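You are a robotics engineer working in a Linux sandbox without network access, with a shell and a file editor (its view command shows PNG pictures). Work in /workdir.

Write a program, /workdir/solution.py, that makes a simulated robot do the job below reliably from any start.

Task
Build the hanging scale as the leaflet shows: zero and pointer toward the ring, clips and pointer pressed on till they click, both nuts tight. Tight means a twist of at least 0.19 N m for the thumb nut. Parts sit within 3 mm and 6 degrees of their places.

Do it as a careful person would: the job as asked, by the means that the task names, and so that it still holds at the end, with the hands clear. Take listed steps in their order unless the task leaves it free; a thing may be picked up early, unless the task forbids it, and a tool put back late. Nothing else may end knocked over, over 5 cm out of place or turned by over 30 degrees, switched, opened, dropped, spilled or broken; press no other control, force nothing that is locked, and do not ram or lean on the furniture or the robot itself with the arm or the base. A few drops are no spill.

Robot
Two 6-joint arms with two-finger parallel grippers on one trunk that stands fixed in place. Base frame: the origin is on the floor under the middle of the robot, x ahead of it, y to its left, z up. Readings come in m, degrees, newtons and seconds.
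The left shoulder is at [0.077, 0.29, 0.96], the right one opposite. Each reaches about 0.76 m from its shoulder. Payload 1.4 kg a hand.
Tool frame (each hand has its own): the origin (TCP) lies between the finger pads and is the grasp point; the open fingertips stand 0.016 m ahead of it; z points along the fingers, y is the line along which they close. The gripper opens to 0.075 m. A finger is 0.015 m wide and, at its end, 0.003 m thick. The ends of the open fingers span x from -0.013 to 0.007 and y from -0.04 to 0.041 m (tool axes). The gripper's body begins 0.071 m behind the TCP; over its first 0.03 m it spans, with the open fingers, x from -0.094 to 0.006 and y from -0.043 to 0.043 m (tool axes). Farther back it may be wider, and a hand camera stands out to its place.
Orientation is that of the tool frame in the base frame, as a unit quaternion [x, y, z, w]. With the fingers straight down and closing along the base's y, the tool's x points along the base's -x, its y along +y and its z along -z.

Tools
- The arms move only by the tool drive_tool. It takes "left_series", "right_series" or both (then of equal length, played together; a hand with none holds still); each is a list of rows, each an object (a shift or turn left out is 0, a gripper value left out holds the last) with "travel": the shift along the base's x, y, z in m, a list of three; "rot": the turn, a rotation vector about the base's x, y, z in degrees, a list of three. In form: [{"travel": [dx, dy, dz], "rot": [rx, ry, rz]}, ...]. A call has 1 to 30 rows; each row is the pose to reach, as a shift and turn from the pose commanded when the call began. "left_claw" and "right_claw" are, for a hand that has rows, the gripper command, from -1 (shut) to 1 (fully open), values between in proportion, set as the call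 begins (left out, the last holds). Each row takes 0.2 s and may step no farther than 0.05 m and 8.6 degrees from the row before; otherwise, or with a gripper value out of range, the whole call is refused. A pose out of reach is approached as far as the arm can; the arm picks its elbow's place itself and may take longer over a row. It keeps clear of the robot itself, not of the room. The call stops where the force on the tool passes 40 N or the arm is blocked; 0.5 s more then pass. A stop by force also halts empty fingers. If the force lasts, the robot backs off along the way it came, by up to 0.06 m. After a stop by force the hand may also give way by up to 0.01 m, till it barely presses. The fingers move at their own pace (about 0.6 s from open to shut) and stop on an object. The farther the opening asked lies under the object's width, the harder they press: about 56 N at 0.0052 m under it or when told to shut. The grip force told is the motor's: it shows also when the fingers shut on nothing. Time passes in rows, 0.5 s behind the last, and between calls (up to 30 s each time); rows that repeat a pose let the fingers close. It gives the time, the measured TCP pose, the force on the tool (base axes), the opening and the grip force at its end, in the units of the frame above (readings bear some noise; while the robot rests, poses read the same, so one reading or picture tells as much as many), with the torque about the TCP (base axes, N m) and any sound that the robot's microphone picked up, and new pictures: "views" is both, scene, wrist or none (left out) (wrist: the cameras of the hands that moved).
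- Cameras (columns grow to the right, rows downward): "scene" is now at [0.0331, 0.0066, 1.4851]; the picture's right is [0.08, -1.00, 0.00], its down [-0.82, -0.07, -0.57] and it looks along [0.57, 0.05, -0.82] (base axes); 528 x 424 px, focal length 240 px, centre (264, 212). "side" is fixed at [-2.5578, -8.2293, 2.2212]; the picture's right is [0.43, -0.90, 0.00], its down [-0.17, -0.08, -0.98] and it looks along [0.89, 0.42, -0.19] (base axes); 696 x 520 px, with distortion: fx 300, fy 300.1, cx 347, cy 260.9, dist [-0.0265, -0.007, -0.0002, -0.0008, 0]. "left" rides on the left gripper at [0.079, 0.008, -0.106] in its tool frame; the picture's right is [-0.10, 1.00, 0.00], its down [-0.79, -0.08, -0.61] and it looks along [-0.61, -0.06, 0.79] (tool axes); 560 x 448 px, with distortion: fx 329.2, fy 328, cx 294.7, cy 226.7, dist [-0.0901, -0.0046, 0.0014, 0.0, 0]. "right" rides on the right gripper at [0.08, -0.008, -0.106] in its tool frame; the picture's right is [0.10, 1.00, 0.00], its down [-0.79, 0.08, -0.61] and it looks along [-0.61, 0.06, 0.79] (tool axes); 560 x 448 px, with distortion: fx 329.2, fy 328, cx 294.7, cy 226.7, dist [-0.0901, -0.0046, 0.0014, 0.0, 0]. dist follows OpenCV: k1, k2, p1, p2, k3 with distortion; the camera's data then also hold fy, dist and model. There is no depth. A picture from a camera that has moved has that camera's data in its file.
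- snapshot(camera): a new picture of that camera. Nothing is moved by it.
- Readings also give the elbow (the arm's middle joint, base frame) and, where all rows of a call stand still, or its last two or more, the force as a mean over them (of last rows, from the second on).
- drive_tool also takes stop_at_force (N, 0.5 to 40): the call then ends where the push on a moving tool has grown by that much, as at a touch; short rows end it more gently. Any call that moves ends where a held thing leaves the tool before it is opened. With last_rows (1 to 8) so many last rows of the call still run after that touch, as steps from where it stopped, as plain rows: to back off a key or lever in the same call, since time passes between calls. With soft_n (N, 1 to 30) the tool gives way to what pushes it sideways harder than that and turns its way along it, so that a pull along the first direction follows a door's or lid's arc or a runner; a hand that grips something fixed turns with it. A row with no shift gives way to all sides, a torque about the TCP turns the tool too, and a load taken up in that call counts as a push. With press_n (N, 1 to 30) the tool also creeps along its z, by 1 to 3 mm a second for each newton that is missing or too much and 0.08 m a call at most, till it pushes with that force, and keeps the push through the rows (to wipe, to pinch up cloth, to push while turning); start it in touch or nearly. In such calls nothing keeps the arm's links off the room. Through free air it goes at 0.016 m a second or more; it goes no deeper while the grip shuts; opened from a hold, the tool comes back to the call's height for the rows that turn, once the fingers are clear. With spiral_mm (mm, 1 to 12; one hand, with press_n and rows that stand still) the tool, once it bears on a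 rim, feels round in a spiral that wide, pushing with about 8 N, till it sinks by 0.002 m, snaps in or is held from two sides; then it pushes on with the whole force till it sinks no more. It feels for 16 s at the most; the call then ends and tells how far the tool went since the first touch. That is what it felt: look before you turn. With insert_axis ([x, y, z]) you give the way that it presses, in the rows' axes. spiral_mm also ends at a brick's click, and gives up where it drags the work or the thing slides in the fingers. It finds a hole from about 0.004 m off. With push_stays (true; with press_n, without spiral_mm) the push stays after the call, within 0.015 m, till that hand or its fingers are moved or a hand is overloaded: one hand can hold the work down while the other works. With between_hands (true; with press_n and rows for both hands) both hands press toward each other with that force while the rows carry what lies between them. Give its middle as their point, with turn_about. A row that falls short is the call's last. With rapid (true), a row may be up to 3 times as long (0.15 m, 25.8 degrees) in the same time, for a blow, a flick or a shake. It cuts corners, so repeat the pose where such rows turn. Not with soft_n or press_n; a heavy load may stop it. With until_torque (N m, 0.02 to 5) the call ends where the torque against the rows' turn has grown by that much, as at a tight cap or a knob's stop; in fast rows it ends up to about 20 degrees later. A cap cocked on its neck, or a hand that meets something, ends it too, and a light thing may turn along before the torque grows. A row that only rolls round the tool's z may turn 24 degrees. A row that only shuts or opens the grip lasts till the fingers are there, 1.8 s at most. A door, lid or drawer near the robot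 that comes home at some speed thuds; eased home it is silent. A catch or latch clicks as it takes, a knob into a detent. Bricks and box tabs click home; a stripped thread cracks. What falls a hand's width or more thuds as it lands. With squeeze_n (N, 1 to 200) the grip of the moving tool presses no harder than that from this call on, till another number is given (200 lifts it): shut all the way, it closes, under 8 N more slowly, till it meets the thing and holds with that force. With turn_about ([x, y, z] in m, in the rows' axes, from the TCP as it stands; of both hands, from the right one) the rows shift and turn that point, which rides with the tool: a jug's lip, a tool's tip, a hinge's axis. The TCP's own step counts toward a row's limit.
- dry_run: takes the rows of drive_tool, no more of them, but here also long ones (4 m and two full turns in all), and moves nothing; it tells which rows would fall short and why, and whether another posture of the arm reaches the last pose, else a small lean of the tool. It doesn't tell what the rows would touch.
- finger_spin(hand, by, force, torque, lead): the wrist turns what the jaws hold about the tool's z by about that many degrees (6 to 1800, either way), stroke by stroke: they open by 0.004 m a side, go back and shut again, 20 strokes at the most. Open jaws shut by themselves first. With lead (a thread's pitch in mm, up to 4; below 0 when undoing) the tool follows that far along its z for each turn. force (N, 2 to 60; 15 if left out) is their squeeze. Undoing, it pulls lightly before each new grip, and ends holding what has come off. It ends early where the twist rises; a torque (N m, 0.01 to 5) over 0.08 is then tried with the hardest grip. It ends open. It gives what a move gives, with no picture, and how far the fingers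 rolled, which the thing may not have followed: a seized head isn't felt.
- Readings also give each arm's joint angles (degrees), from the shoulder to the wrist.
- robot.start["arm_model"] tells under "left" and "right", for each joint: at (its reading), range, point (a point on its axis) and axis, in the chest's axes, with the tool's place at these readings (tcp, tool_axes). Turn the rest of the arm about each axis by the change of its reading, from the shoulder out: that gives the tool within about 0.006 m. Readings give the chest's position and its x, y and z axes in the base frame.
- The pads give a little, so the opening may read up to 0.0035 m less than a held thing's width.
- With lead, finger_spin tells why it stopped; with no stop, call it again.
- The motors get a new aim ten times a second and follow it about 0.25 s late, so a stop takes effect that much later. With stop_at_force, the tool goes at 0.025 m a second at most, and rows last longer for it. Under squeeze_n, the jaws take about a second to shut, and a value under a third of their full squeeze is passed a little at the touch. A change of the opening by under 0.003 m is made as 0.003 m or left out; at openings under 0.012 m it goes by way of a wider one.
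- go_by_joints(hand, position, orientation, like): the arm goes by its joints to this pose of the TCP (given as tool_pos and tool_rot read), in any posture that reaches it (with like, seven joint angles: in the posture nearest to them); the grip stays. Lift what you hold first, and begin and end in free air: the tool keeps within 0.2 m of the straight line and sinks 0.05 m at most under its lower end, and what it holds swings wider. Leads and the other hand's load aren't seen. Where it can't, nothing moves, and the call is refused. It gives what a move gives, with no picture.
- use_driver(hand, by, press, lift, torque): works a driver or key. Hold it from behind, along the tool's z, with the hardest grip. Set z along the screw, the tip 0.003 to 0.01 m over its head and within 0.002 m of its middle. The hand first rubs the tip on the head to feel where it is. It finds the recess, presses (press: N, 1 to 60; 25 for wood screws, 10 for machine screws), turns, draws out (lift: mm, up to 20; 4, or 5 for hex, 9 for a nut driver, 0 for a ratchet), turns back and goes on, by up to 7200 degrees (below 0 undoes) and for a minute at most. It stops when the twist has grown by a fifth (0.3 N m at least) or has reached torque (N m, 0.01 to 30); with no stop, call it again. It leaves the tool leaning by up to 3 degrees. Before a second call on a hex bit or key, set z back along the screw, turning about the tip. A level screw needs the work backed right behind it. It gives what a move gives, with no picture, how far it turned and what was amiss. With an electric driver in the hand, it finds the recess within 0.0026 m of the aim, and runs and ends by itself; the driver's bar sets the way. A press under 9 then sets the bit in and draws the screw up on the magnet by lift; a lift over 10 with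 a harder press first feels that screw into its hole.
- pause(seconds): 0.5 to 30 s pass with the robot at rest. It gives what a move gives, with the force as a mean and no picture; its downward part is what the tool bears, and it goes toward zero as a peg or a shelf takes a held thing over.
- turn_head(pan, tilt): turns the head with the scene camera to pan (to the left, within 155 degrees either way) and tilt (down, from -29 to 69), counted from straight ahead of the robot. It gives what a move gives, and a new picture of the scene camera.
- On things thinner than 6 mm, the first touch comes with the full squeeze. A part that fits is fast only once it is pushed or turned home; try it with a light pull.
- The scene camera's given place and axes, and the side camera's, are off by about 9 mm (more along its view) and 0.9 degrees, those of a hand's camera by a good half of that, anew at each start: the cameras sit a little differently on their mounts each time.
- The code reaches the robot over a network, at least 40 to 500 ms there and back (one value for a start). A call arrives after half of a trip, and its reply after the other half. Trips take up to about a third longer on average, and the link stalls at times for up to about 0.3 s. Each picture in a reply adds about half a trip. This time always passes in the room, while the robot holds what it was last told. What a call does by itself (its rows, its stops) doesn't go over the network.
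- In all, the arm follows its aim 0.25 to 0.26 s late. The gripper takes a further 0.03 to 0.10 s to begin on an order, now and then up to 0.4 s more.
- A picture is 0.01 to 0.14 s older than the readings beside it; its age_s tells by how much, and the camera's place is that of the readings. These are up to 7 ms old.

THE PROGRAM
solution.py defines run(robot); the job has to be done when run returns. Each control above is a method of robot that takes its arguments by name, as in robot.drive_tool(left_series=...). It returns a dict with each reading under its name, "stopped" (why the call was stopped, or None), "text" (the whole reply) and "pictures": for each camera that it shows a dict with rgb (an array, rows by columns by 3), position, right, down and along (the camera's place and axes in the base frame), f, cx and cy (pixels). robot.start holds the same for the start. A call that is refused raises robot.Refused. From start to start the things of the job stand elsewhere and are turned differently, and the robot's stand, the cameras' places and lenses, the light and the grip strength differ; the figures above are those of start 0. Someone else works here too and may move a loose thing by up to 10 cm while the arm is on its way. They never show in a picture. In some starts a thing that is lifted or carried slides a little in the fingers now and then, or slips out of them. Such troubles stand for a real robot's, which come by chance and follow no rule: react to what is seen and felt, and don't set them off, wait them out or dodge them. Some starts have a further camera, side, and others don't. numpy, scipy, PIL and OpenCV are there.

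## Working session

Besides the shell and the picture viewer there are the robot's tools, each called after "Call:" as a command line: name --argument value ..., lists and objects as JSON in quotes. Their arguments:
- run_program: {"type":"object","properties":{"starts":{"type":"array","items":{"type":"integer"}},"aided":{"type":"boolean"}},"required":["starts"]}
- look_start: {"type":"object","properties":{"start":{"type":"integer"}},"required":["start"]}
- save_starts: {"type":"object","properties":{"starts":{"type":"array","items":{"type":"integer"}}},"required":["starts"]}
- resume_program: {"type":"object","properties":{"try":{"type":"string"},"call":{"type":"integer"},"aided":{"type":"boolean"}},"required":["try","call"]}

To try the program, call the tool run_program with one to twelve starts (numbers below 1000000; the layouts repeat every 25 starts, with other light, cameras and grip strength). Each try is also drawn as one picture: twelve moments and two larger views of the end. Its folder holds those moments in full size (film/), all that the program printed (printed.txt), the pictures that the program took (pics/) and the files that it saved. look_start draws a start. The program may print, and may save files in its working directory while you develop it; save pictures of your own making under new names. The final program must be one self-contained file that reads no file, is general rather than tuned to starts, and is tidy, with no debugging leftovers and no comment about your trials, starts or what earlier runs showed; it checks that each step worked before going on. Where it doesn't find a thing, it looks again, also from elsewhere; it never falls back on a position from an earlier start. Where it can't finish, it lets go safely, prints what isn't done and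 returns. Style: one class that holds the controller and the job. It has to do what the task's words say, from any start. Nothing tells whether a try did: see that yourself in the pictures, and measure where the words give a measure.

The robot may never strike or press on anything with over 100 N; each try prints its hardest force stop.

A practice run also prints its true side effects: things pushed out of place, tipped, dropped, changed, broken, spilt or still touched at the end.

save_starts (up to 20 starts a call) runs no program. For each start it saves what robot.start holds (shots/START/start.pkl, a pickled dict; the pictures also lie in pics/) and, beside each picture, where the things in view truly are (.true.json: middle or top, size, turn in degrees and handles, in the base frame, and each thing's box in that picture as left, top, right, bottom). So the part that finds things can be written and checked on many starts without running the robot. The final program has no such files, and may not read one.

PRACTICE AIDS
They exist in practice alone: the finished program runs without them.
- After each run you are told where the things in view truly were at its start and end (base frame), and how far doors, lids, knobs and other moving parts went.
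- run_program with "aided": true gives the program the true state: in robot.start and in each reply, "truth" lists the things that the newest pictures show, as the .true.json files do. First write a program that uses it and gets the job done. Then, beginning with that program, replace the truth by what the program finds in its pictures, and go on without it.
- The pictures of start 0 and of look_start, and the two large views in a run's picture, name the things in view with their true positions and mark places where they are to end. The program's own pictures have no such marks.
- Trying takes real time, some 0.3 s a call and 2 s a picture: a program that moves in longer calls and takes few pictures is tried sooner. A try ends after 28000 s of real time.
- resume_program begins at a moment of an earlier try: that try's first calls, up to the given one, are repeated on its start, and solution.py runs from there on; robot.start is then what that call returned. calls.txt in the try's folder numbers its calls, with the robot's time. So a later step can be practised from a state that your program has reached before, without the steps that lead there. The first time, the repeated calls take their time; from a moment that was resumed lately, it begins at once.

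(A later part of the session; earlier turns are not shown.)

```bash
cd /workdir; mkdir -p v; cat > mont.py <<'E'
import pickle, cv2, numpy as np, sys
ims=[]
for s in range(25):
    d=pickle.load(open(f'shots/{s}/start.pkl','rb'))
    im=d['pictures']['scene']['rgb'][40:300,80:460,::-1].copy()
    cv2.putText(im,str(s),(5,20),0,0.7,(0,0,255),2)
    ims.append(im)
rows=[np.hstack(ims[i*5:i*5+5]) for i in range(5)]
cv2.imwrite('v/mont.png',np.vstack(rows))
E
python3 mont.py
python3 - <<'E'
import json,glob,collections
for s in range(25):
    th={}
    for f in glob.glob(f'/workdir/shots/{s}/pics/*.true.json'):
        for t in json.load(open(f))['things']:
            th[(t['name'],tuple(t['centre']))]=t
    print('---',s)
    for k in sorted(th):
        t=th[k]; print('  ',t['name'],t['centre'],t['size'],t['yaw'],t['tilt'],{a:b for a,b in t.items() if a not in('name','centre','size','yaw','tilt','box','foot_top_z')})
E
```

```text
--- 0
   bearing bridge [0.456, 0.444, 0.76] [0.136, 0.02, 0.006] -92.0 0 {}
   brass pinion [0.47, 0.295, 0.778] [0.015, 0.015, 0.06] -90.0 0 {}
   coil spring [0.441, 0.048, 0.746] [0.013, 0.111, 0.013] -1.0 0 {}
   coil spring [0.728, 0.085, 0.746] [0.013, 0.111, 0.013] 120.0 0 {}
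   glazed cover [0.717, 0.446, 0.755] [0.238, 0.172, 0.03] 55.0 0 {}
   hook bar [0.584, -0.107, 0.748] [0.082, 0.161, 0.017] -85.0 0 {}
   push clip [0.358, 0.332, 0.746] [0.016, 0.016, 0.012] -82.0 0 {}
   push clip [0.47, 0.582, 0.746] [0.016, 0.016, 0.012] -164.0 0 {}
   ring hanger [0.416, -0.203, 0.748] [0.082, 0.099, 0.018] 169.0 0 {}
   scale case [0.575, 0.1, 0.791] [0.236, 0.171, 0.066] -90.0 0 {}
   scale dial [0.685, -0.309, 0.745] [0.161, 0.161, 0.011] 174.0 0 {}
   scale pointer [0.468, -0.356, 0.746] [0.016, 0.092, 0.012] -115.0 0 {}
   thumb nut [0.372, 0.186, 0.753] [0.026, 0.026, 0.033] 129.0 90 {}
   thumb nut [0.392, 0.029, 0.753] [0.026, 0.026, 0.033] 124.0 90 {}
--- 1
   bearing bridge [0.47, 0.292, 0.76] [0.136, 0.02, 0.006] -90.0 0 {}
   brass pinion [0.47, 0.145, 0.778] [0.015, 0.015, 0.06] -90.0 0 {}
   coil spring [0.409, -0.163, 0.746] [0.013, 0.111, 0.013] -175.0 0 {}
   coil spring [0.504, -0.358, 0.746] [0.013, 0.111, 0.013] 180.0 0 {}
   glazed cover [0.686, 0.278, 0.755] [0.238, 0.172, 0.03] 88.0 0 {}
   hook bar [0.61, -0.223, 0.748] [0.082, 0.161, 0.017] 91.0 0 {}
   push clip [0.447, 0.033, 0.746] [0.016, 0.016, 0.012] 124.0 0 {}
   push clip [0.473, 0.478, 0.746] [0.016, 0.016, 0.012] 177.0 0 {}
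   ring hanger [0.38, -0.341, 0.748] [0.082, 0.099, 0.018] 132.0 0 {}
   scale case [0.575, -0.05, 0.791] [0.236, 0.171, 0.066] -90.0 0 {}
   scale dial [0.635, -0.494, 0.745] [0.161, 0.161, 0.011] -101.0 0 {}
   scale pointer [0.703, -0.332, 0.746] [0.016, 0.092, 0.012] -81.0 0 {}
   thumb nut [0.371, 0.15, 0.753] [0.026, 0.026, 0.033] 180.0 63 {}
   thumb nut [0.429, 0.287, 0.761] [0.026, 0.026, 0.033] -95.0 90 {}
--- 2
   bearing bridge [0.47, 0.342, 0.76] [0.136, 0.02, 0.006] -90.0 0 {}
   brass pinion [0.47, 0.195, 0.778] [0.015, 0.015, 0.06] -90.0 0 {}
   coil spring [0.406, -0.081, 0.746] [0.013, 0.111, 0.013] 37.0 0 {}
   coil spring [0.474, -0.272, 0.746] [0.013, 0.111, 0.013] -163.0 0 {}
   glazed cover [0.71, 0.354, 0.755] [0.238, 0.172, 0.03] 166.0 0 {}
   hook bar [0.671, -0.201, 0.748] [0.082, 0.161, 0.017] -80.0 0 {}
   push clip [0.407, 0.472, 0.746] [0.016, 0.016, 0.012] -163.0 0 {}
   push clip [0.446, 0.464, 0.746] [0.016, 0.016, 0.012] 74.0 0 {}
   ring hanger [0.387, -0.351, 0.748] [0.082, 0.099, 0.018] -4.0 0 {}
   scale case [0.575, 0.0, 0.791] [0.236, 0.171, 0.066] -90.0 0 {}
   scale dial [0.639, -0.415, 0.745] [0.161, 0.161, 0.011] -124.0 0 {}
   scale pointer [0.41, -0.498, 0.746] [0.016, 0.092, 0.012] 92.0 0 {}
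   thumb nut [0.403, 0.056, 0.753] [0.026, 0.026, 0.033] 164.0 90 {}
   thumb nut [0.428, 0.377, 0.761] [0.026, 0.026, 0.033] -40.0 90 {}
--- 3
   bearing bridge [0.501, 0.339, 0.757] [0.136, 0.02, 0.006] -75.0 5 {}
   brass pinion [0.52, 0.195, 0.778] [0.015, 0.015, 0.06] -90.0 0 {}
   coil spring [0.453, -0.414, 0.746] [0.013, 0.111, 0.013] 11.0 0 {}
   coil spring [0.465, 0.113, 0.746] [0.013, 0.111, 0.013] -82.0 0 {}
   glazed cover [0.705, 0.35, 0.755] [0.238, 0.172, 0.03] 98.0 0 {}
   hook bar [0.753, -0.204, 0.748] [0.082, 0.161, 0.017] -83.0 0 {}
   push clip [0.429, 0.247, 0.746] [0.016, 0.016, 0.012] 103.0 0 {}
   push clip [0.447, 0.188, 0.754] [0.016, 0.016, 0.012] 46.0 0 {}
   ring hanger [0.482, -0.264, 0.748] [0.082, 0.099, 0.018] 27.0 0 {}
   scale case [0.625, 0.0, 0.791] [0.236, 0.171, 0.066] -90.0 0 {}
   scale dial [0.72, -0.37, 0.745] [0.161, 0.161, 0.011] -96.0 0 {}
   scale pointer [0.577, -0.473, 0.746] [0.016, 0.092, 0.012] -40.0 0 {}
   thumb nut [0.419, 0.356, 0.753] [0.026, 0.026, 0.033] -55.0 90 {}
   thumb nut [0.485, 0.507, 0.753] [0.026, 0.026, 0.033] -104.0 90 {}
--- 4
   bearing bridge [0.451, 0.287, 0.759] [0.136, 0.02, 0.006] -91.0 7 {}
   brass pinion [0.47, 0.195, 0.778] [0.015, 0.015, 0.06] -90.0 0 {}
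   coil spring [0.404, -0.101, 0.746] [0.013, 0.111, 0.013] -51.0 0 {}
   coil spring [0.429, -0.173, 0.746] [0.013, 0.111, 0.013] -83.0 0 {}
   glazed cover [0.739, 0.328, 0.755] [0.238, 0.172, 0.03] 81.0 0 {}
   hook bar [0.71, -0.263, 0.748] [0.082, 0.161, 0.017] -9.0 0 {}
   push clip [0.456, 0.018, 0.746] [0.016, 0.016, 0.012] -31.0 0 {}
   ring hanger [0.418, -0.323, 0.748] [0.082, 0.099, 0.018] -2.0 0 {}
   scale dial [0.656, -0.489, 0.745] [0.161, 0.161, 0.011] -146.0 0 {}
   scale pointer [0.434, -0.474, 0.746] [0.016, 0.092, 0.012] -3.0 0 {}
   thumb nut [0.408, 0.066, 0.753] [0.026, 0.026, 0.033] -104.0 90 {}
   thumb nut [0.411, 0.006, 0.753] [0.026, 0.026, 0.033] -111.0 90 {}
--- 5
   bearing bridge [0.507, 0.345, 0.76] [0.136, 0.02, 0.006] -89.0 0 {}
   brass pinion [0.52, 0.195, 0.778] [0.015, 0.015, 0.06] -90.0 0 {}
   coil spring [0.472, -0.121, 0.746] [0.013, 0.111, 0.013] 52.0 0 {}
   coil spring [0.521, -0.202, 0.746] [0.013, 0.111, 0.013] -98.0 0 {}
   glazed cover [0.711, 0.366, 0.755] [0.238, 0.172, 0.03] 104.0 0 {}
   hook bar [0.732, -0.233, 0.748] [0.082, 0.161, 0.017] -112.0 0 {}
   push clip [0.468, 0.501, 0.746] [0.016, 0.016, 0.012] -165.0 0 {}
   push clip [0.483, 0.225, 0.754] [0.016, 0.016, 0.012] 131.0 0 {}
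   ring hanger [0.492, -0.31, 0.748] [0.082, 0.099, 0.018] -88.0 0 {}
   scale case [0.625, 0.0, 0.791] [0.236, 0.171, 0.066] -90.0 0 {}
   scale dial [0.724, -0.463, 0.745] [0.161, 0.161, 0.011] 54.0 0 {}
   scale pointer [0.541, -0.474, 0.746] [0.016, 0.092, 0.012] 106.0 0 {}
   thumb nut [0.48, -0.017, 0.753] [0.026, 0.026, 0.033] 128.0 90 {}
   thumb nut [0.75, 0.072, 0.753] [0.026, 0.026, 0.033] -46.0 90 {}
--- 6
   bearing bridge [0.52, 0.392, 0.76] [0.136, 0.02, 0.006] -90.0 0 {}
   brass pinion [0.52, 0.245, 0.778] [0.015, 0.015, 0.06] -90.0 0 {}
   coil spring [0.456, -0.06, 0.746] [0.013, 0.111, 0.013] -53.0 0 {}
   coil spring [0.458, 0.089, 0.746] [0.013, 0.111, 0.013] 84.0 0 {}
   glazed cover [0.777, 0.4, 0.755] [0.238, 0.172, 0.03] -160.0 0 {}
   hook bar [0.748, -0.181, 0.748] [0.082, 0.161, 0.017] 43.0 0 {}
   push clip [0.438, 0.154, 0.746] [0.016, 0.016, 0.012] -180.0 0 {}
   push clip [0.472, 0.322, 0.754] [0.016, 0.016, 0.012] -58.0 0 {}
   ring hanger [0.559, -0.208, 0.748] [0.082, 0.099, 0.018] 122.0 0 {}
   scale case [0.625, 0.05, 0.791] [0.236, 0.171, 0.066] -90.0 0 {}
   scale dial [0.739, -0.416, 0.745] [0.161, 0.161, 0.011] -18.0 0 {}
   scale pointer [0.487, -0.379, 0.746] [0.016, 0.092, 0.012] -144.0 0 {}
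   thumb nut [0.46, 0.217, 0.754] [0.026, 0.026, 0.033] -86.0 94 {}
   thumb nut [0.48, 0.012, 0.753] [0.026, 0.026, 0.033] -172.0 90 {}
--- 7
   bearing bridge [0.52, 0.342, 0.76] [0.136, 0.02, 0.006] -90.0 0 {}
   brass pinion [0.52, 0.195, 0.778] [0.015, 0.015, 0.06] -90.0 0 {}
   coil spring [0.451, -0.03, 0.746] [0.013, 0.111, 0.013] 155.0 0 {}
   coil spring [0.463, -0.171, 0.746] [0.013, 0.111, 0.013] 39.0 0 {}
   glazed cover [0.753, 0.272, 0.755] [0.238, 0.172, 0.03] -106.0 0 {}
   hook bar [0.677, -0.221, 0.748] [0.082, 0.161, 0.017] -97.0 0 {}
   push clip [0.503, 0.108, 0.746] [0.016, 0.016, 0.012] 79.0 0 {}
   ring hanger [0.508, -0.321, 0.748] [0.082, 0.099, 0.018] -4.0 0 {}
   scale dial [0.726, -0.419, 0.745] [0.161, 0.161, 0.011] -158.0 0 {}
   scale pointer [0.593, -0.447, 0.746] [0.016, 0.092, 0.012] 178.0 0 {}
   thumb nut [0.415, 0.374, 0.753] [0.026, 0.026, 0.033] 52.0 90 {}
   thumb nut [0.507, 0.454, 0.753] [0.026, 0.026, 0.033] 0.0 90 {}
--- 8
   bearing bridge [0.47, 0.392, 0.76] [0.136, 0.02, 0.006] -90.0 0 {}
   brass pinion [0.47, 0.245, 0.778] [0.015, 0.015, 0.06] -90.0 0 {}
   coil spring [0.464, -0.037, 0.746] [0.013, 0.111, 0.013] 0.0 0 {}
   coil spring [0.47, -0.165, 0.746] [0.013, 0.111, 0.013] -128.0 0 {}
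   glazed cover [0.745, 0.417, 0.755] [0.238, 0.172, 0.03] -63.0 0 {}
   hook bar [0.637, -0.154, 0.748] [0.082, 0.161, 0.017] -95.0 0 {}
   push clip [0.422, 0.273, 0.754] [0.016, 0.016, 0.012] -132.0 0 {}
   push clip [0.47, 0.524, 0.746] [0.016, 0.016, 0.012] -151.0 0 {}
   ring hanger [0.47, -0.483, 0.748] [0.082, 0.099, 0.018] -102.0 0 {}
   scale case [0.575, 0.05, 0.791] [0.236, 0.171, 0.066] -90.0 0 {}
   scale dial [0.703, -0.355, 0.745] [0.161, 0.161, 0.011] 143.0 0 {}
   scale pointer [0.44, -0.353, 0.746] [0.016, 0.092, 0.012] 125.0 0 {}
   thumb nut [0.418, 0.412, 0.761] [0.026, 0.026, 0.033] 151.0 90 {}
   thumb nut [0.423, 0.216, 0.761] [0.026, 0.026, 0.033] -106.0 90 {}
--- 9
   bearing bridge [0.436, 0.342, 0.751] [0.136, 0.02, 0.006] -93.0 0 {}
   brass pinion [0.47, 0.195, 0.778] [0.015, 0.015, 0.06] -90.0 0 {}
   coil spring [0.418, -0.062, 0.746] [0.013, 0.111, 0.013] 85.0 0 {}
   coil spring [0.716, -0.007, 0.746] [0.013, 0.111, 0.013] -160.0 0 {}
   glazed cover [0.637, 0.371, 0.755] [0.238, 0.172, 0.03] 72.0 0 {}
   hook bar [0.676, -0.2, 0.748] [0.082, 0.161, 0.017] -92.0 0 {}
   push clip [0.374, 0.394, 0.746] [0.016, 0.016, 0.012] -132.0 0 {}
   push clip [0.432, 0.509, 0.746] [0.016, 0.016, 0.012] 166.0 0 {}
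   ring hanger [0.528, -0.372, 0.748] [0.082, 0.099, 0.018] -17.0 0 {}
   scale case [0.575, 0.0, 0.791] [0.236, 0.171, 0.066] -90.0 0 {}
   scale dial [0.707, -0.436, 0.745] [0.161, 0.161, 0.011] -95.0 0 {}
   scale pointer [0.541, -0.503, 0.746] [0.016, 0.092, 0.012] 17.0 0 {}
   thumb nut [0.394, 0.115, 0.753] [0.026, 0.026, 0.033] -10.0 90 {}
   thumb nut [0.478, 0.473, 0.753] [0.026, 0.026, 0.033] -178.0 90 {}
--- 10
   bearing bridge [0.461, 0.386, 0.759] [0.136, 0.02, 0.006] -85.0 7 {}
   brass pinion [0.47, 0.295, 0.778] [0.015, 0.015, 0.06] -90.0 0 {}
   coil spring [0.429, -0.101, 0.746] [0.013, 0.111, 0.013] -71.0 0 {}
   coil spring [0.443, 0.012, 0.746] [0.013, 0.111, 0.013] 22.0 0 {}
   glazed cover [0.689, 0.475, 0.755] [0.238, 0.172, 0.03] -49.0 0 {}
   hook bar [0.618, -0.1, 0.748] [0.082, 0.161, 0.017] -88.0 0 {}
   push clip [0.402, 0.241, 0.746] [0.016, 0.016, 0.012] -144.0 0 {}
   push clip [0.408, 0.148, 0.746] [0.016, 0.016, 0.012] -44.0 0 {}
   ring hanger [0.48, -0.23, 0.748] [0.082, 0.099, 0.018] -168.0 0 {}
   scale case [0.575, 0.1, 0.791] [0.236, 0.171, 0.066] -90.0 0 {}
   scale dial [0.766, -0.333, 0.745] [0.161, 0.161, 0.011] -18.0 0 {}
   scale pointer [0.428, -0.372, 0.746] [0.016, 0.092, 0.012] 173.0 0 {}
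   thumb nut [0.352, 0.317, 0.753] [0.026, 0.026, 0.033] 150.0 90 {}
   thumb nut [0.424, 0.196, 0.753] [0.026, 0.026, 0.033] 159.0 90 {}
--- 11
   bearing bridge [0.45, 0.243, 0.759] [0.136, 0.02, 0.006] -95.0 7 {}
   brass pinion [0.47, 0.145, 0.778] [0.015, 0.015, 0.06] -90.0 0 {}
   coil spring [0.401, -0.175, 0.746] [0.013, 0.111, 0.013] -100.0 0 {}
   coil spring [0.435, -0.046, 0.746] [0.013, 0.111, 0.013] -31.0 0 {}
   glazed cover [0.693, 0.238, 0.755] [0.238, 0.172, 0.03] -81.0 0 {}
   hook bar [0.567, -0.281, 0.748] [0.082, 0.161, 0.017] -106.0 0 {}
   push clip [0.446, 0.029, 0.746] [0.016, 0.016, 0.012] -180.0 0 {}
   push clip [0.555, 0.133, 0.746] [0.016, 0.016, 0.012] 95.0 0 {}
   ring hanger [0.402, -0.275, 0.748] [0.082, 0.099, 0.018] 110.0 0 {}
   scale case [0.575, -0.05, 0.791] [0.236, 0.171, 0.066] -90.0 0 {}
   scale dial [0.619, -0.462, 0.745] [0.161, 0.161, 0.011] 19.0 0 {}
   scale pointer [0.423, -0.523, 0.746] [0.016, 0.092, 0.012] 45.0 0 {}
   thumb nut [0.359, 0.002, 0.753] [0.026, 0.026, 0.033] -63.0 90 {}
   thumb nut [0.362, -0.111, 0.753] [0.026, 0.026, 0.033] 123.0 90 {}
--- 12
   bearing bridge [0.462, 0.364, 0.76] [0.136, 0.02, 0.006] -95.0 0 {}
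   brass pinion [0.47, 0.245, 0.778] [0.015, 0.015, 0.06] -90.0 0 {}
   coil spring [0.431, 0.084, 0.746] [0.013, 0.111, 0.013] -123.0 0 {}
   coil spring [0.446, -0.08, 0.746] [0.013, 0.111, 0.013] 123.0 0 {}
   glazed cover [0.725, 0.401, 0.755] [0.238, 0.172, 0.03] -157.0 0 {}
   hook bar [0.71, -0.206, 0.748] [0.082, 0.161, 0.017] 38.0 0 {}
   push clip [0.431, 0.459, 0.754] [0.016, 0.016, 0.012] -130.0 0 {}
   push clip [0.609, 0.218, 0.746] [0.016, 0.016, 0.012] 130.0 0 {}
   ring hanger [0.419, -0.278, 0.748] [0.082, 0.099, 0.018] -88.0 0 {}
   scale case [0.575, 0.05, 0.791] [0.236, 0.171, 0.066] -90.0 0 {}
   scale dial [0.71, -0.402, 0.745] [0.161, 0.161, 0.011] 1.0 0 {}
   scale pointer [0.427, -0.148, 0.746] [0.016, 0.092, 0.012] -95.0 0 {}
   thumb nut [0.372, 0.296, 0.753] [0.026, 0.026, 0.033] -82.0 90 {}
   thumb nut [0.403, -0.007, 0.753] [0.026, 0.026, 0.033] -163.0 90 {}
--- 13
   bearing bridge [0.481, 0.386, 0.751] [0.136, 0.02, 0.006] -86.0 0 {}
   brass pinion [0.52, 0.295, 0.778] [0.015, 0.015, 0.06] -90.0 0 {}
   coil spring [0.484, -0.28, 0.746] [0.013, 0.111, 0.013] -3.0 0 {}
   coil spring [0.489, 0.001, 0.746] [0.013, 0.111, 0.013] -88.0 0 {}
   glazed cover [0.77, 0.445, 0.755] [0.238, 0.172, 0.03] 43.0 0 {}
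   hook bar [0.718, -0.108, 0.748] [0.082, 0.161, 0.017] -76.0 0 {}
   push clip [0.424, 0.294, 0.746] [0.016, 0.016, 0.012] -63.0 0 {}
   push clip [0.645, 0.251, 0.746] [0.016, 0.016, 0.012] 113.0 0 {}
   ring hanger [0.506, -0.126, 0.748] [0.082, 0.099, 0.018] 156.0 0 {}
   scale dial [0.624, -0.337, 0.745] [0.161, 0.161, 0.011] -94.0 0 {}
   scale pointer [0.502, -0.458, 0.746] [0.016, 0.092, 0.012] 89.0 0 {}
   thumb nut [0.464, 0.485, 0.761] [0.026, 0.026, 0.033] -7.0 90 {}
   thumb nut [0.501, 0.173, 0.753] [0.026, 0.026, 0.033] -36.0 90 {}
--- 14
   bearing bridge [0.551, 0.291, 0.759] [0.136, 0.02, 0.006] -82.0 7 {}
   brass pinion [0.57, 0.195, 0.778] [0.015, 0.015, 0.06] -90.0 0 {}
   coil spring [0.492, -0.328, 0.746] [0.013, 0.111, 0.013] -170.0 0 {}
   coil spring [0.501, -0.163, 0.746] [0.013, 0.111, 0.013] 3.0 0 {}
   glazed cover [0.779, 0.417, 0.755] [0.238, 0.172, 0.03] 77.0 0 {}
   hook bar [0.711, -0.197, 0.748] [0.082, 0.161, 0.017] -81.0 0 {}
   push clip [0.469, 0.32, 0.746] [0.016, 0.016, 0.012] 14.0 0 {}
   push clip [0.53, 0.113, 0.746] [0.016, 0.016, 0.012] 62.0 0 {}
   ring hanger [0.579, -0.335, 0.748] [0.082, 0.099, 0.018] 15.0 0 {}
   scale dial [0.738, -0.424, 0.745] [0.161, 0.161, 0.011] -89.0 0 {}
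   scale pointer [0.526, -0.524, 0.746] [0.016, 0.092, 0.012] 119.0 0 {}
   thumb nut [0.507, 0.51, 0.753] [0.026, 0.026, 0.033] 31.0 90 {}
   thumb nut [0.522, 0.045, 0.753] [0.026, 0.026, 0.033] -66.0 90 {}
--- 15
   bearing bridge [0.478, 0.277, 0.751] [0.136, 0.02, 0.006] -87.0 0 {}
   brass pinion [0.52, 0.145, 0.778] [0.015, 0.015, 0.06] -90.0 0 {}
   coil spring [0.431, -0.351, 0.746] [0.013, 0.111, 0.013] -10.0 0 {}
   coil spring [0.434, -0.106, 0.746] [0.013, 0.111, 0.013] -10.0 0 {}
   glazed cover [0.724, 0.323, 0.755] [0.238, 0.172, 0.03] 89.0 0 {}
   hook bar [0.679, -0.244, 0.748] [0.082, 0.161, 0.017] -95.0 0 {}
   push clip [0.482, 0.033, 0.746] [0.016, 0.016, 0.012] -94.0 0 {}
   push clip [0.511, -0.029, 0.746] [0.016, 0.016, 0.012] 67.0 0 {}
   ring hanger [0.543, -0.445, 0.748] [0.082, 0.099, 0.018] -9.0 0 {}
   scale dial [0.755, -0.427, 0.745] [0.161, 0.161, 0.011] -27.0 0 {}
   scale pointer [0.458, -0.561, 0.746] [0.016, 0.092, 0.012] 125.0 0 {}
   thumb nut [0.474, 0.076, 0.753] [0.026, 0.026, 0.033] 167.0 90 {}
   thumb nut [0.49, -0.13, 0.753] [0.026, 0.026, 0.033] 31.0 90 {}
--- 16
   bearing bridge [0.471, 0.293, 0.76] [0.136, 0.02, 0.006] -91.0 0 {}
   brass pinion [0.47, 0.145, 0.778] [0.015, 0.015, 0.06] -90.0 0 {}
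   coil spring [0.416, 0.034, 0.746] [0.013, 0.111, 0.013] -84.0 0 {}
   coil spring [0.442, -0.15, 0.746] [0.013, 0.111, 0.013] -112.0 0 {}
   glazed cover [0.737, 0.299, 0.755] [0.238, 0.172, 0.03] 22.0 0 {}
   hook bar [0.672, -0.265, 0.748] [0.082, 0.161, 0.017] 120.0 0 {}
   push clip [0.434, 0.259, 0.754] [0.016, 0.016, 0.012] 30.0 0 {}
   push clip [0.509, 0.477, 0.746] [0.016, 0.016, 0.012] -91.0 0 {}
   ring hanger [0.491, -0.382, 0.748] [0.082, 0.099, 0.018] -21.0 0 {}
   scale case [0.575, -0.05, 0.791] [0.236, 0.171, 0.066] -90.0 0 {}
   scale dial [0.74, -0.453, 0.745] [0.161, 0.161, 0.011] -13.0 0 {}
   scale pointer [0.454, -0.578, 0.746] [0.016, 0.092, 0.012] -166.0 0 {}
   thumb nut [0.533, 0.127, 0.753] [0.026, 0.026, 0.033] 105.0 90 {}
   thumb nut [0.655, 0.116, 0.753] [0.026, 0.026, 0.033] 128.0 90 {}
--- 17
   bearing bridge [0.468, 0.44, 0.76] [0.136, 0.02, 0.006] -91.0 0 {}
   brass pinion [0.47, 0.295, 0.778] [0.015, 0.015, 0.06] -90.0 0 {}
   coil spring [0.44, -0.021, 0.746] [0.013, 0.111, 0.013] 108.0 0 {}
   coil spring [0.455, 0.105, 0.746] [0.013, 0.111, 0.013] -138.0 0 {}
   glazed cover [0.672, 0.464, 0.755] [0.238, 0.172, 0.03] -176.0 0 {}
   hook bar [0.576, -0.144, 0.748] [0.082, 0.161, 0.017] -77.0 0 {}
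   push clip [0.353, 0.383, 0.746] [0.016, 0.016, 0.012] -123.0 0 {}
   push clip [0.428, 0.393, 0.754] [0.016, 0.016, 0.012] -13.0 0 {}
   ring hanger [0.409, -0.204, 0.748] [0.082, 0.099, 0.018] 131.0 0 {}
   scale case [0.575, 0.1, 0.791] [0.236, 0.171, 0.066] -90.0 0 {}
   scale dial [0.64, -0.345, 0.745] [0.161, 0.161, 0.011] 121.0 0 {}
   scale pointer [0.502, -0.283, 0.746] [0.016, 0.092, 0.012] -5.0 0 {}
   thumb nut [0.417, 0.35, 0.764] [0.026, 0.026, 0.033] -90.0 0 {}
   thumb nut [0.66, 0.325, 0.753] [0.026, 0.026, 0.033] 78.0 90 {}
--- 18
   bearing bridge [0.42, 0.542, 0.76] [0.136, 0.02, 0.006] -90.0 0 {}
   brass pinion [0.42, 0.395, 0.778] [0.015, 0.015, 0.06] -90.0 0 {}
   coil spring [0.372, 0.281, 0.746] [0.013, 0.111, 0.013] 12.0 0 {}
   coil spring [0.391, -0.164, 0.746] [0.013, 0.111, 0.013] -139.0 0 {}
   glazed cover [0.692, 0.594, 0.755] [0.238, 0.172, 0.03] 166.0 0 {}
   hook bar [0.62, -0.022, 0.748] [0.082, 0.161, 0.017] 88.0 0 {}
   push clip [0.327, 0.549, 0.748] [0.016, 0.016, 0.012] -101.0 86 {}
   ring hanger [0.41, -0.365, 0.748] [0.082, 0.099, 0.018] -136.0 0 {}
   scale case [0.525, 0.2, 0.791] [0.236, 0.171, 0.066] -90.0 0 {}
   scale dial [0.622, -0.237, 0.745] [0.161, 0.161, 0.011] -94.0 0 {}
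   scale pointer [0.361, -0.015, 0.746] [0.016, 0.092, 0.012] 10.0 0 {}
   thumb nut [0.382, 0.518, 0.761] [0.026, 0.026, 0.033] -79.0 90 {}
   thumb nut [0.518, 0.371, 0.753] [0.026, 0.026, 0.033] -82.0 90 {}
--- 19
   bearing bridge [0.52, 0.392, 0.76] [0.136, 0.02, 0.006] -90.0 0 {}
   brass pinion [0.52, 0.245, 0.778] [0.015, 0.015, 0.06] -90.0 0 {}
   coil spring [0.45, 0.135, 0.746] [0.013, 0.111, 0.013] 175.0 0 {}
   coil spring [0.55, -0.144, 0.746] [0.013, 0.111, 0.013] -71.0 0 {}
   glazed cover [0.795, 0.398, 0.755] [0.238, 0.172, 0.03] 55.0 0 {}
   hook bar [0.707, -0.191, 0.748] [0.082, 0.161, 0.017] 1.0 0 {}
   push clip [0.43, 0.324, 0.746] [0.016, 0.016, 0.012] -14.0 0 {}
   push clip [0.593, 0.468, 0.746] [0.016, 0.016, 0.012] 152.0 0 {}
   ring hanger [0.469, -0.278, 0.748] [0.082, 0.099, 0.018] -33.0 0 {}
   scale case [0.625, 0.05, 0.791] [0.236, 0.171, 0.066] -90.0 0 {}
   scale dial [0.658, -0.425, 0.745] [0.161, 0.161, 0.011] 118.0 0 {}
   scale pointer [0.469, -0.464, 0.746] [0.016, 0.092, 0.012] 57.0 0 {}
   thumb nut [0.468, 0.444, 0.761] [0.026, 0.026, 0.033] -152.0 90 {}
   thumb nut [0.501, 0.108, 0.753] [0.026, 0.026, 0.033] -146.0 90 {}
--- 20
   bearing bridge [0.469, 0.31, 0.759] [0.136, 0.02, 0.006] -89.0 7 {}
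   brass pinion [0.47, 0.195, 0.778] [0.015, 0.015, 0.06] -90.0 0 {}
   coil spring [0.431, -0.094, 0.746] [0.013, 0.111, 0.013] -133.0 0 {}
   coil spring [0.444, 0.075, 0.746] [0.013, 0.111, 0.013] 175.0 0 {}
   glazed cover [0.703, 0.384, 0.755] [0.238, 0.172, 0.03] 38.0 0 {}
   hook bar [0.64, -0.201, 0.748] [0.082, 0.161, 0.017] -86.0 0 {}
   push clip [0.402, 0.316, 0.754] [0.016, 0.016, 0.012] -15.0 0 {}
   push clip [0.521, 0.299, 0.746] [0.016, 0.016, 0.012] 76.0 0 {}
   ring hanger [0.408, -0.269, 0.748] [0.082, 0.099, 0.018] 127.0 0 {}
   scale case [0.575, 0.0, 0.791] [0.236, 0.171, 0.066] -90.0 0 {}
   scale dial [0.637, -0.379, 0.745] [0.161, 0.161, 0.011] 61.0 0 {}
   scale pointer [0.403, -0.454, 0.746] [0.016, 0.092, 0.012] 144.0 0 {}
   thumb nut [0.366, 0.046, 0.753] [0.026, 0.026, 0.033] 141.0 90 {}
   thumb nut [0.372, 0.137, 0.753] [0.026, 0.026, 0.033] -39.0 90 {}
--- 21
   bearing bridge [0.443, 0.344, 0.756] [0.136, 0.02, 0.006] -91.0 33 {}
   brass pinion [0.47, 0.245, 0.778] [0.015, 0.015, 0.06] -90.0 0 {}
   coil spring [0.419, -0.06, 0.746] [0.013, 0.111, 0.013] -118.0 0 {}
   coil spring [0.459, 0.047, 0.746] [0.013, 0.111, 0.013] -34.0 0 {}
   glazed cover [0.726, 0.408, 0.755] [0.238, 0.172, 0.03] 52.0 0 {}
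   hook bar [0.549, -0.174, 0.748] [0.082, 0.161, 0.017] -86.0 0 {}
   push clip [0.404, 0.355, 0.754] [0.016, 0.016, 0.012] 37.0 0 {}
   push clip [0.459, 0.177, 0.746] [0.016, 0.016, 0.012] -27.0 0 {}
   ring hanger [0.467, -0.281, 0.748] [0.082, 0.099, 0.018] -87.0 0 {}
   scale case [0.575, 0.05, 0.791] [0.236, 0.171, 0.066] -90.0 0 {}
   scale dial [0.634, -0.359, 0.745] [0.161, 0.161, 0.011] 178.0 0 {}
   scale pointer [0.404, -0.408, 0.746] [0.016, 0.092, 0.012] 137.0 0 {}
   thumb nut [0.36, 0.254, 0.751] [0.026, 0.026, 0.033] -173.0 72 {}
   thumb nut [0.398, 0.15, 0.753] [0.026, 0.026, 0.033] 61.0 90 {}
--- 22
   bearing bridge [0.462, 0.492, 0.76] [0.136, 0.02, 0.006] -94.0 0 {}
   brass pinion [0.47, 0.345, 0.778] [0.015, 0.015, 0.06] -90.0 0 {}
   coil spring [0.407, 0.198, 0.746] [0.013, 0.111, 0.013] 146.0 0 {}
   coil spring [0.414, -0.094, 0.746] [0.013, 0.111, 0.013] -3.0 0 {}
   glazed cover [0.649, 0.516, 0.755] [0.238, 0.172, 0.03] 108.0 0 {}
   hook bar [0.726, 0.162, 0.748] [0.082, 0.161, 0.017] 175.0 0 {}
   push clip [0.556, 0.322, 0.746] [0.016, 0.016, 0.012] -138.0 0 {}
   push clip [0.734, 0.294, 0.746] [0.016, 0.016, 0.012] -125.0 0 {}
   ring hanger [0.417, -0.38, 0.748] [0.082, 0.099, 0.018] 133.0 0 {}
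   scale case [0.575, 0.15, 0.791] [0.236, 0.171, 0.066] -90.0 0 {}
   scale dial [0.688, -0.324, 0.745] [0.161, 0.161, 0.011] -99.0 0 {}
   scale pointer [0.735, -0.094, 0.746] [0.016, 0.092, 0.012] -67.0 0 {}
   thumb nut [0.402, 0.584, 0.754] [0.026, 0.026, 0.033] 97.0 93 {}
   thumb nut [0.432, 0.035, 0.753] [0.026, 0.026, 0.033] 140.0 90 {}
--- 23
   bearing bridge [0.449, 0.46, 0.759] [0.136, 0.02, 0.006] -79.0 7 {}
   brass pinion [0.47, 0.345, 0.778] [0.015, 0.015, 0.06] -90.0 0 {}
   coil spring [0.426, 0.194, 0.746] [0.013, 0.111, 0.013] 140.0 0 {}
   coil spring [0.438, -0.001, 0.746] [0.013, 0.111, 0.013] -16.0 0 {}
   glazed cover [0.785, 0.478, 0.755] [0.238, 0.172, 0.03] 150.0 0 {}
   hook bar [0.616, -0.114, 0.748] [0.082, 0.161, 0.017] 84.0 0 {}
   push clip [0.371, 0.381, 0.746] [0.016, 0.016, 0.012] 78.0 180 {}
   push clip [0.516, 0.355, 0.746] [0.016, 0.016, 0.012] -53.0 0 {}
   ring hanger [0.442, -0.205, 0.748] [0.082, 0.099, 0.018] -164.0 0 {}
   scale dial [0.753, -0.302, 0.745] [0.161, 0.161, 0.011] 46.0 0 {}
   scale pointer [0.492, -0.354, 0.746] [0.016, 0.092, 0.012] -101.0 0 {}
   thumb nut [0.578, 0.323, 0.753] [0.026, 0.026, 0.033] -60.0 90 {}
   thumb nut [0.592, 0.408, 0.753] [0.026, 0.026, 0.033] -148.0 90 {}
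--- 24
   bearing bridge [0.421, 0.393, 0.751] [0.136, 0.02, 0.006] -91.0 0 {}
   brass pinion [0.47, 0.245, 0.778] [0.015, 0.015, 0.06] -90.0 0 {}
   coil spring [0.408, -0.091, 0.746] [0.013, 0.111, 0.013] 147.0 0 {}
   coil spring [0.417, 0.14, 0.746] [0.013, 0.111, 0.013] 90.0 0 {}
   glazed cover [0.681, 0.4, 0.755] [0.238, 0.172, 0.03] 27.0 0 {}
   hook bar [0.652, -0.138, 0.748] [0.082, 0.161, 0.017] 101.0 0 {}
   push clip [0.465, 0.53, 0.746] [0.016, 0.016, 0.012] 168.0 0 {}
   push clip [0.507, 0.552, 0.746] [0.016, 0.016, 0.012] -141.0 0 {}
   ring hanger [0.439, -0.273, 0.748] [0.082, 0.099, 0.018] -155.0 0 {}
   scale case [0.575, 0.05, 0.791] [0.236, 0.171, 0.066] -90.0 0 {}
   scale dial [0.696, -0.302, 0.745] [0.161, 0.161, 0.011] -178.0 0 {}
   scale pointer [0.547, -0.364, 0.746] [0.016, 0.092, 0.012] 170.0 0 {}
   thumb nut [0.363, 0.317, 0.753] [0.026, 0.026, 0.033] 22.0 90 {}
   thumb nut [0.438, 0.192, 0.753] [0.026, 0.026, 0.033] 131.0 90 {}
```

View /workdir/v/mont.png

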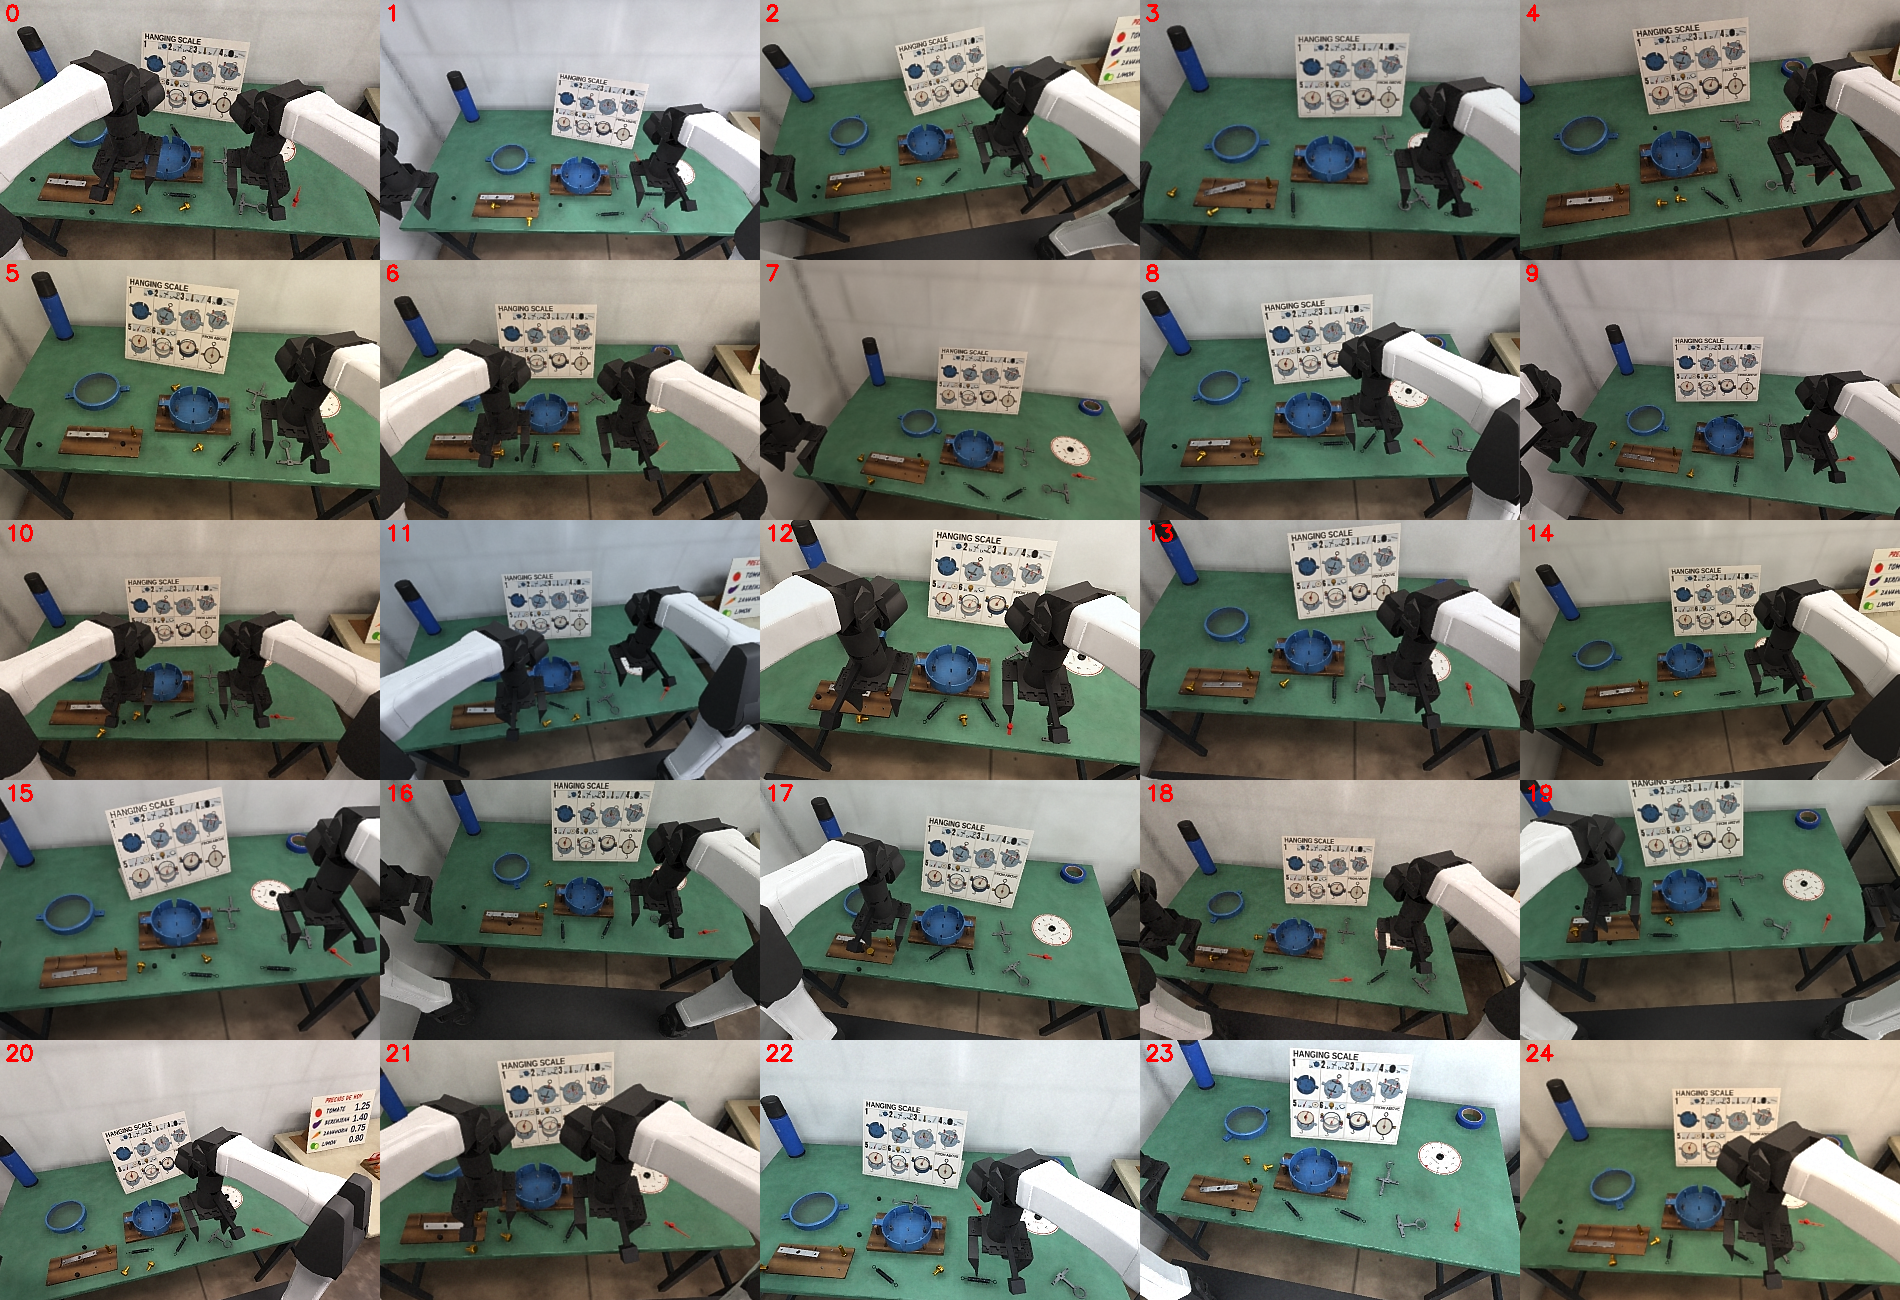

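```bash
cd /workdir; cat > solution.py <<'E'
import numpy as np, cv2
from scipy.spatial.transform import Rotation as Rot
DOWN=Rot.from_quat([0,1,0,0])
class J:
    def __init__(s,r):
        s.r=r; s.last=r.start
        s.cmd={h:(np.array(r.start[h+'_tool_pos']),Rot.from_quat(r.start[h+'_tool_rot'])) for h in('left','right')}
    def move(s,h,p,R,**kw):
        p=np.array(p,float)
        while True:
            p0,R0=s.cmd[h]
            d=p-p0; rv=(R*R0.inv()).as_rotvec(degrees=True)
            n=max(1,int(np.ceil(max(np.linalg.norm(d)/0.035,np.linalg.norm(rv)/8))))
            m=min(n,30)
            rows=[{'travel':list(d*(i+1)/n),'rot':list(rv*(i+1)/n)} for i in range(m)]
            o=s.r.drive_tool(**{h+'_series':rows},**kw)
            s.cmd[h]=(p0+d*m/n,Rot.from_rotvec(rv*m/n,degrees=True)*R0)
            s.last=o
            if m==n or o['stopped']: break
        print(h,p,o[h+'_tool_pos'],o['stopped'])
        return o
def run(robot):
    j=J(robot)
    print({k:v for k,v in robot.start.items() if k in('truth',)})
    print([a for a in dir(robot) if not a.startswith('_')])
    o=j.move('left',[0.45,0.35,1.0],DOWN)
    print(o['text'])
    for p,a in (([0.55,0.0,0.95],-40),([0.68,0.03,0.95],-40),([0.70,-0.06,0.95],-40),([0.70,0.08,0.95],-40),([0.70,0.08,0.88],-40),([0.70,-0.06,0.88],-40)):
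        o=j.move('right',p,Rot.from_euler('y',a,degrees=True)*DOWN,views='wrist')
    print(o['text'])
E
```

```text
(no output)
```

Call:
run_program --starts '[5]' --aided true

```text
start 5: the program ran to its end; ended at 10 s after 7 calls; force stops 0; side effects: none; picture: runs/003_start5/film.png
truly, at the start (base frame, m): ring hanger middle [0.492, -0.31, 0.748], turned -88.0 degrees; hook bar middle [0.732, -0.233, 0.748], turned -112.0 degrees; coil spring middle [0.472, -0.121, 0.746], turned 52.0 degrees; coil spring middle [0.521, -0.202, 0.746], turned -98.0 degrees; brass pinion middle [0.52, 0.195, 0.778], turned -90.0 degrees; bearing bridge middle [0.507, 0.345, 0.76], turned -89.0 degrees; scale dial middle [0.724, -0.463, 0.745], turned 54.0 degrees; glazed cover middle [0.711, 0.366, 0.755], turned 104.0 degrees; scale pointer middle [0.541, -0.474, 0.746], turned 106.0 degrees; push clip middle [0.483, 0.225, 0.754], turned 131.0 degrees; thumb nut middle [0.75, 0.072, 0.753], turned -46.0 degrees; push clip middle [0.468, 0.501, 0.746], turned -165.0 degrees; thumb nut middle [0.48, -0.017, 0.753], turned 128.0 degrees; scale case middle [0.625, 0.0, 0.791], turned -90.0 degrees
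truly, at the end (base frame, m): ring hanger middle [0.492, -0.31, 0.748], turned -88.0 degrees; hook bar middle [0.732, -0.233, 0.748], turned -112.0 degrees; coil spring middle [0.472, -0.121, 0.746], turned 52.0 degrees; coil spring middle [0.521, -0.202, 0.746], turned -98.0 degrees; brass pinion middle [0.52, 0.195, 0.778], turned -90.0 degrees; bearing bridge middle [0.507, 0.345, 0.76], turned -89.0 degrees; scale dial middle [0.724, -0.463, 0.745], turned 54.0 degrees; glazed cover middle [0.711, 0.366, 0.755], turned 104.0 degrees; thumb nut middle [0.75, 0.072, 0.753], turned -46.0 degrees; push clip middle [0.468, 0.501, 0.746], turned -165.0 degrees; thumb nut middle [0.48, -0.017, 0.753], turned 128.0 degrees; scale case middle [0.625, 0.0, 0.791], turned -90.0 degrees; leaflet middle [0.973, 0.076, 0.873], turned -100.0 degrees
'yaw': -165.0, 'tilt': 0, 'foot_top_z': [0.74, 0.752]}, {'name': 'thumb nut', 'centre': [0.48, -0.017, 0.753], 'size': [0.026, 0.026, 0.033], 'yaw': 128.0, 'tilt': 90, 'foot_top_z': [0.74, 0.766]}, {'name': 'scale case', 'centre': [0.625, 0.0, 0.791], 'size': [0.236, 0.171, 0.066], 'yaw': -90.0, 'tilt': 0, 'foot_top_z': [0.758, 0.824]}]}
['Refused', 'start']
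left [0.45 0.35 1.  ] [0.4196, 0.3601, 0.9952] None
clock: 1.6
left_tool_pos: [0.4196, 0.3601, 0.9952]
left_tool_rot: [0.004, 1.0, 0.002, 0.004]
left_ft_force: [-7.9, -1.7, -4.1]
left_wrist_torque: [-0.02, -0.04, -0.04]
left_grip_width: 0.075
left_finger_force: 0.0
left_joint angles: [-8.4, 31.8, 0.0, 60.1, 87.6, 90.2, -8.7]
left_elbow: [0.218, 0.3231, 1.1839]
left hand out of reach, approached as far as the arm can: row 5 (row 5: joint 4 at its end (1 is at the shoulder); short by 0.033 m and 0.0 degrees)
right_tool_pos: [0.3372, -0.2048, 0.9829]
right_tool_rot: [-0.003, 1.0, 0.004, 0.0]
right_ft_force: [-1.5, 0.3, 0.1]
right_wrist_torque: [0.0, 0.01, 0.01]
right_grip_width: 0.075
right_finger_force: 0.0
right_joint angles: [16.4, 13.6, 0.0, 88.6, 77.6, 89.6, 16.0]
right_elbow: [0.139, -0.2772, 1.2171]
left joints allow a turn about the tool's z of: [110.0, -130.0]
chest position: [0.0001, -0.0, 0.96]
chest axes: [[1.0, 0.0, 0.0], [0.0, 1.0, 0.0], [0.0, 0.0, 1.0]]
head pan, tilt: [3.6, 55.6]
right [0.55 0.   0.95] [0.5497, 0.0014, 0.9508] None
right [0.68 0.03 0.95] [0.573, 0.0064, 0.9537] None
right [ 0.7  -0.06  0.95] [0.591, -0.0848, 0.9479] None
right [0.7  0.08 0.95] [0.5913, -0.0191, 0.9535] None
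right [0.7  0.08 0.88] [0.5889, -0.0203, 0.8749] None
right [ 0.7  -0.06  0.88] [0.5903, -0.1608, 0.877] None
clock: 9.7
left_tool_pos: [0.4197, 0.36, 0.9953]
left_tool_rot: [0.004, 1.0, 0.002, 0.004]
left_ft_force: [-4.1, 0.2, -0.8]
left_wrist_torque: [-0.02, 0.0, -0.01]
left_grip_width: 0.075
left_finger_force: 0.1
left_joint angles: [-8.4, 31.9, 0.0, 60.0, 87.7, 90.2, -8.7]
left_elbow: [0.218, 0.3231, 1.1839]
right_tool_pos: [0.5903, -0.1608, 0.877]
right_tool_rot: [0.002, 0.94, -0.002, 0.34]
right_ft_force: [9.2, 2.1, -0.6]
right_wrist_torque: [-0.03, 0.1, -0.09]
right_grip_width: 0.075
right_finger_force: 0.0
right_joint angles: [17.0, 40.2, 0.0, 79.8, 21.5, 101.1, 13.4]
right_elbow: [0.242, -0.2439, 1.162]
right joints allow a turn about the tool's z of: [100.0, -130.0]
chest position: [0.0001, -0.0, 0.96]
chest axes: [[1.0, 0.0, 0.0], [0.0, 1.0, 0.0], [0.0, 0.0, 1.0]]
head pan, tilt: [3.6, 55.6]
```

```bash
cd /workdir; ls runs/003_start5 runs/003_start5/*/; cat runs/003_start5/calls.txt | cut -c1-300
```

```text
runs/003_start5:
calls.txt
film
film.png
pics
printed.txt
solution.py

runs/003_start5/film/:
00_0s.png
01_0s.png
02_0s.png
03_6s.png
04_6s.png
05_6s.png
06_6s.png
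07_6s.png
08_6s.png
09_10s.png
10_10s.png
11_10s.png

runs/003_start5/pics/:
000_left.json
000_left.png
000_right.json
000_right.png
000_scene.json
000_scene.png
002_right.json
002_right.png
003_right.json
003_right.png
004_right.json
004_right.png
006_right.json
006_right.png
007_right.json
007_right.png
008_right.json
008_right.png
1 1.6 s drive_tool
2 4.1 s drive_tool
3 5.0 s drive_tool
4 6.2 s drive_tool
5 7.2 s drive_tool
6 8.3 s drive_tool
7 9.7 s drive_tool
```

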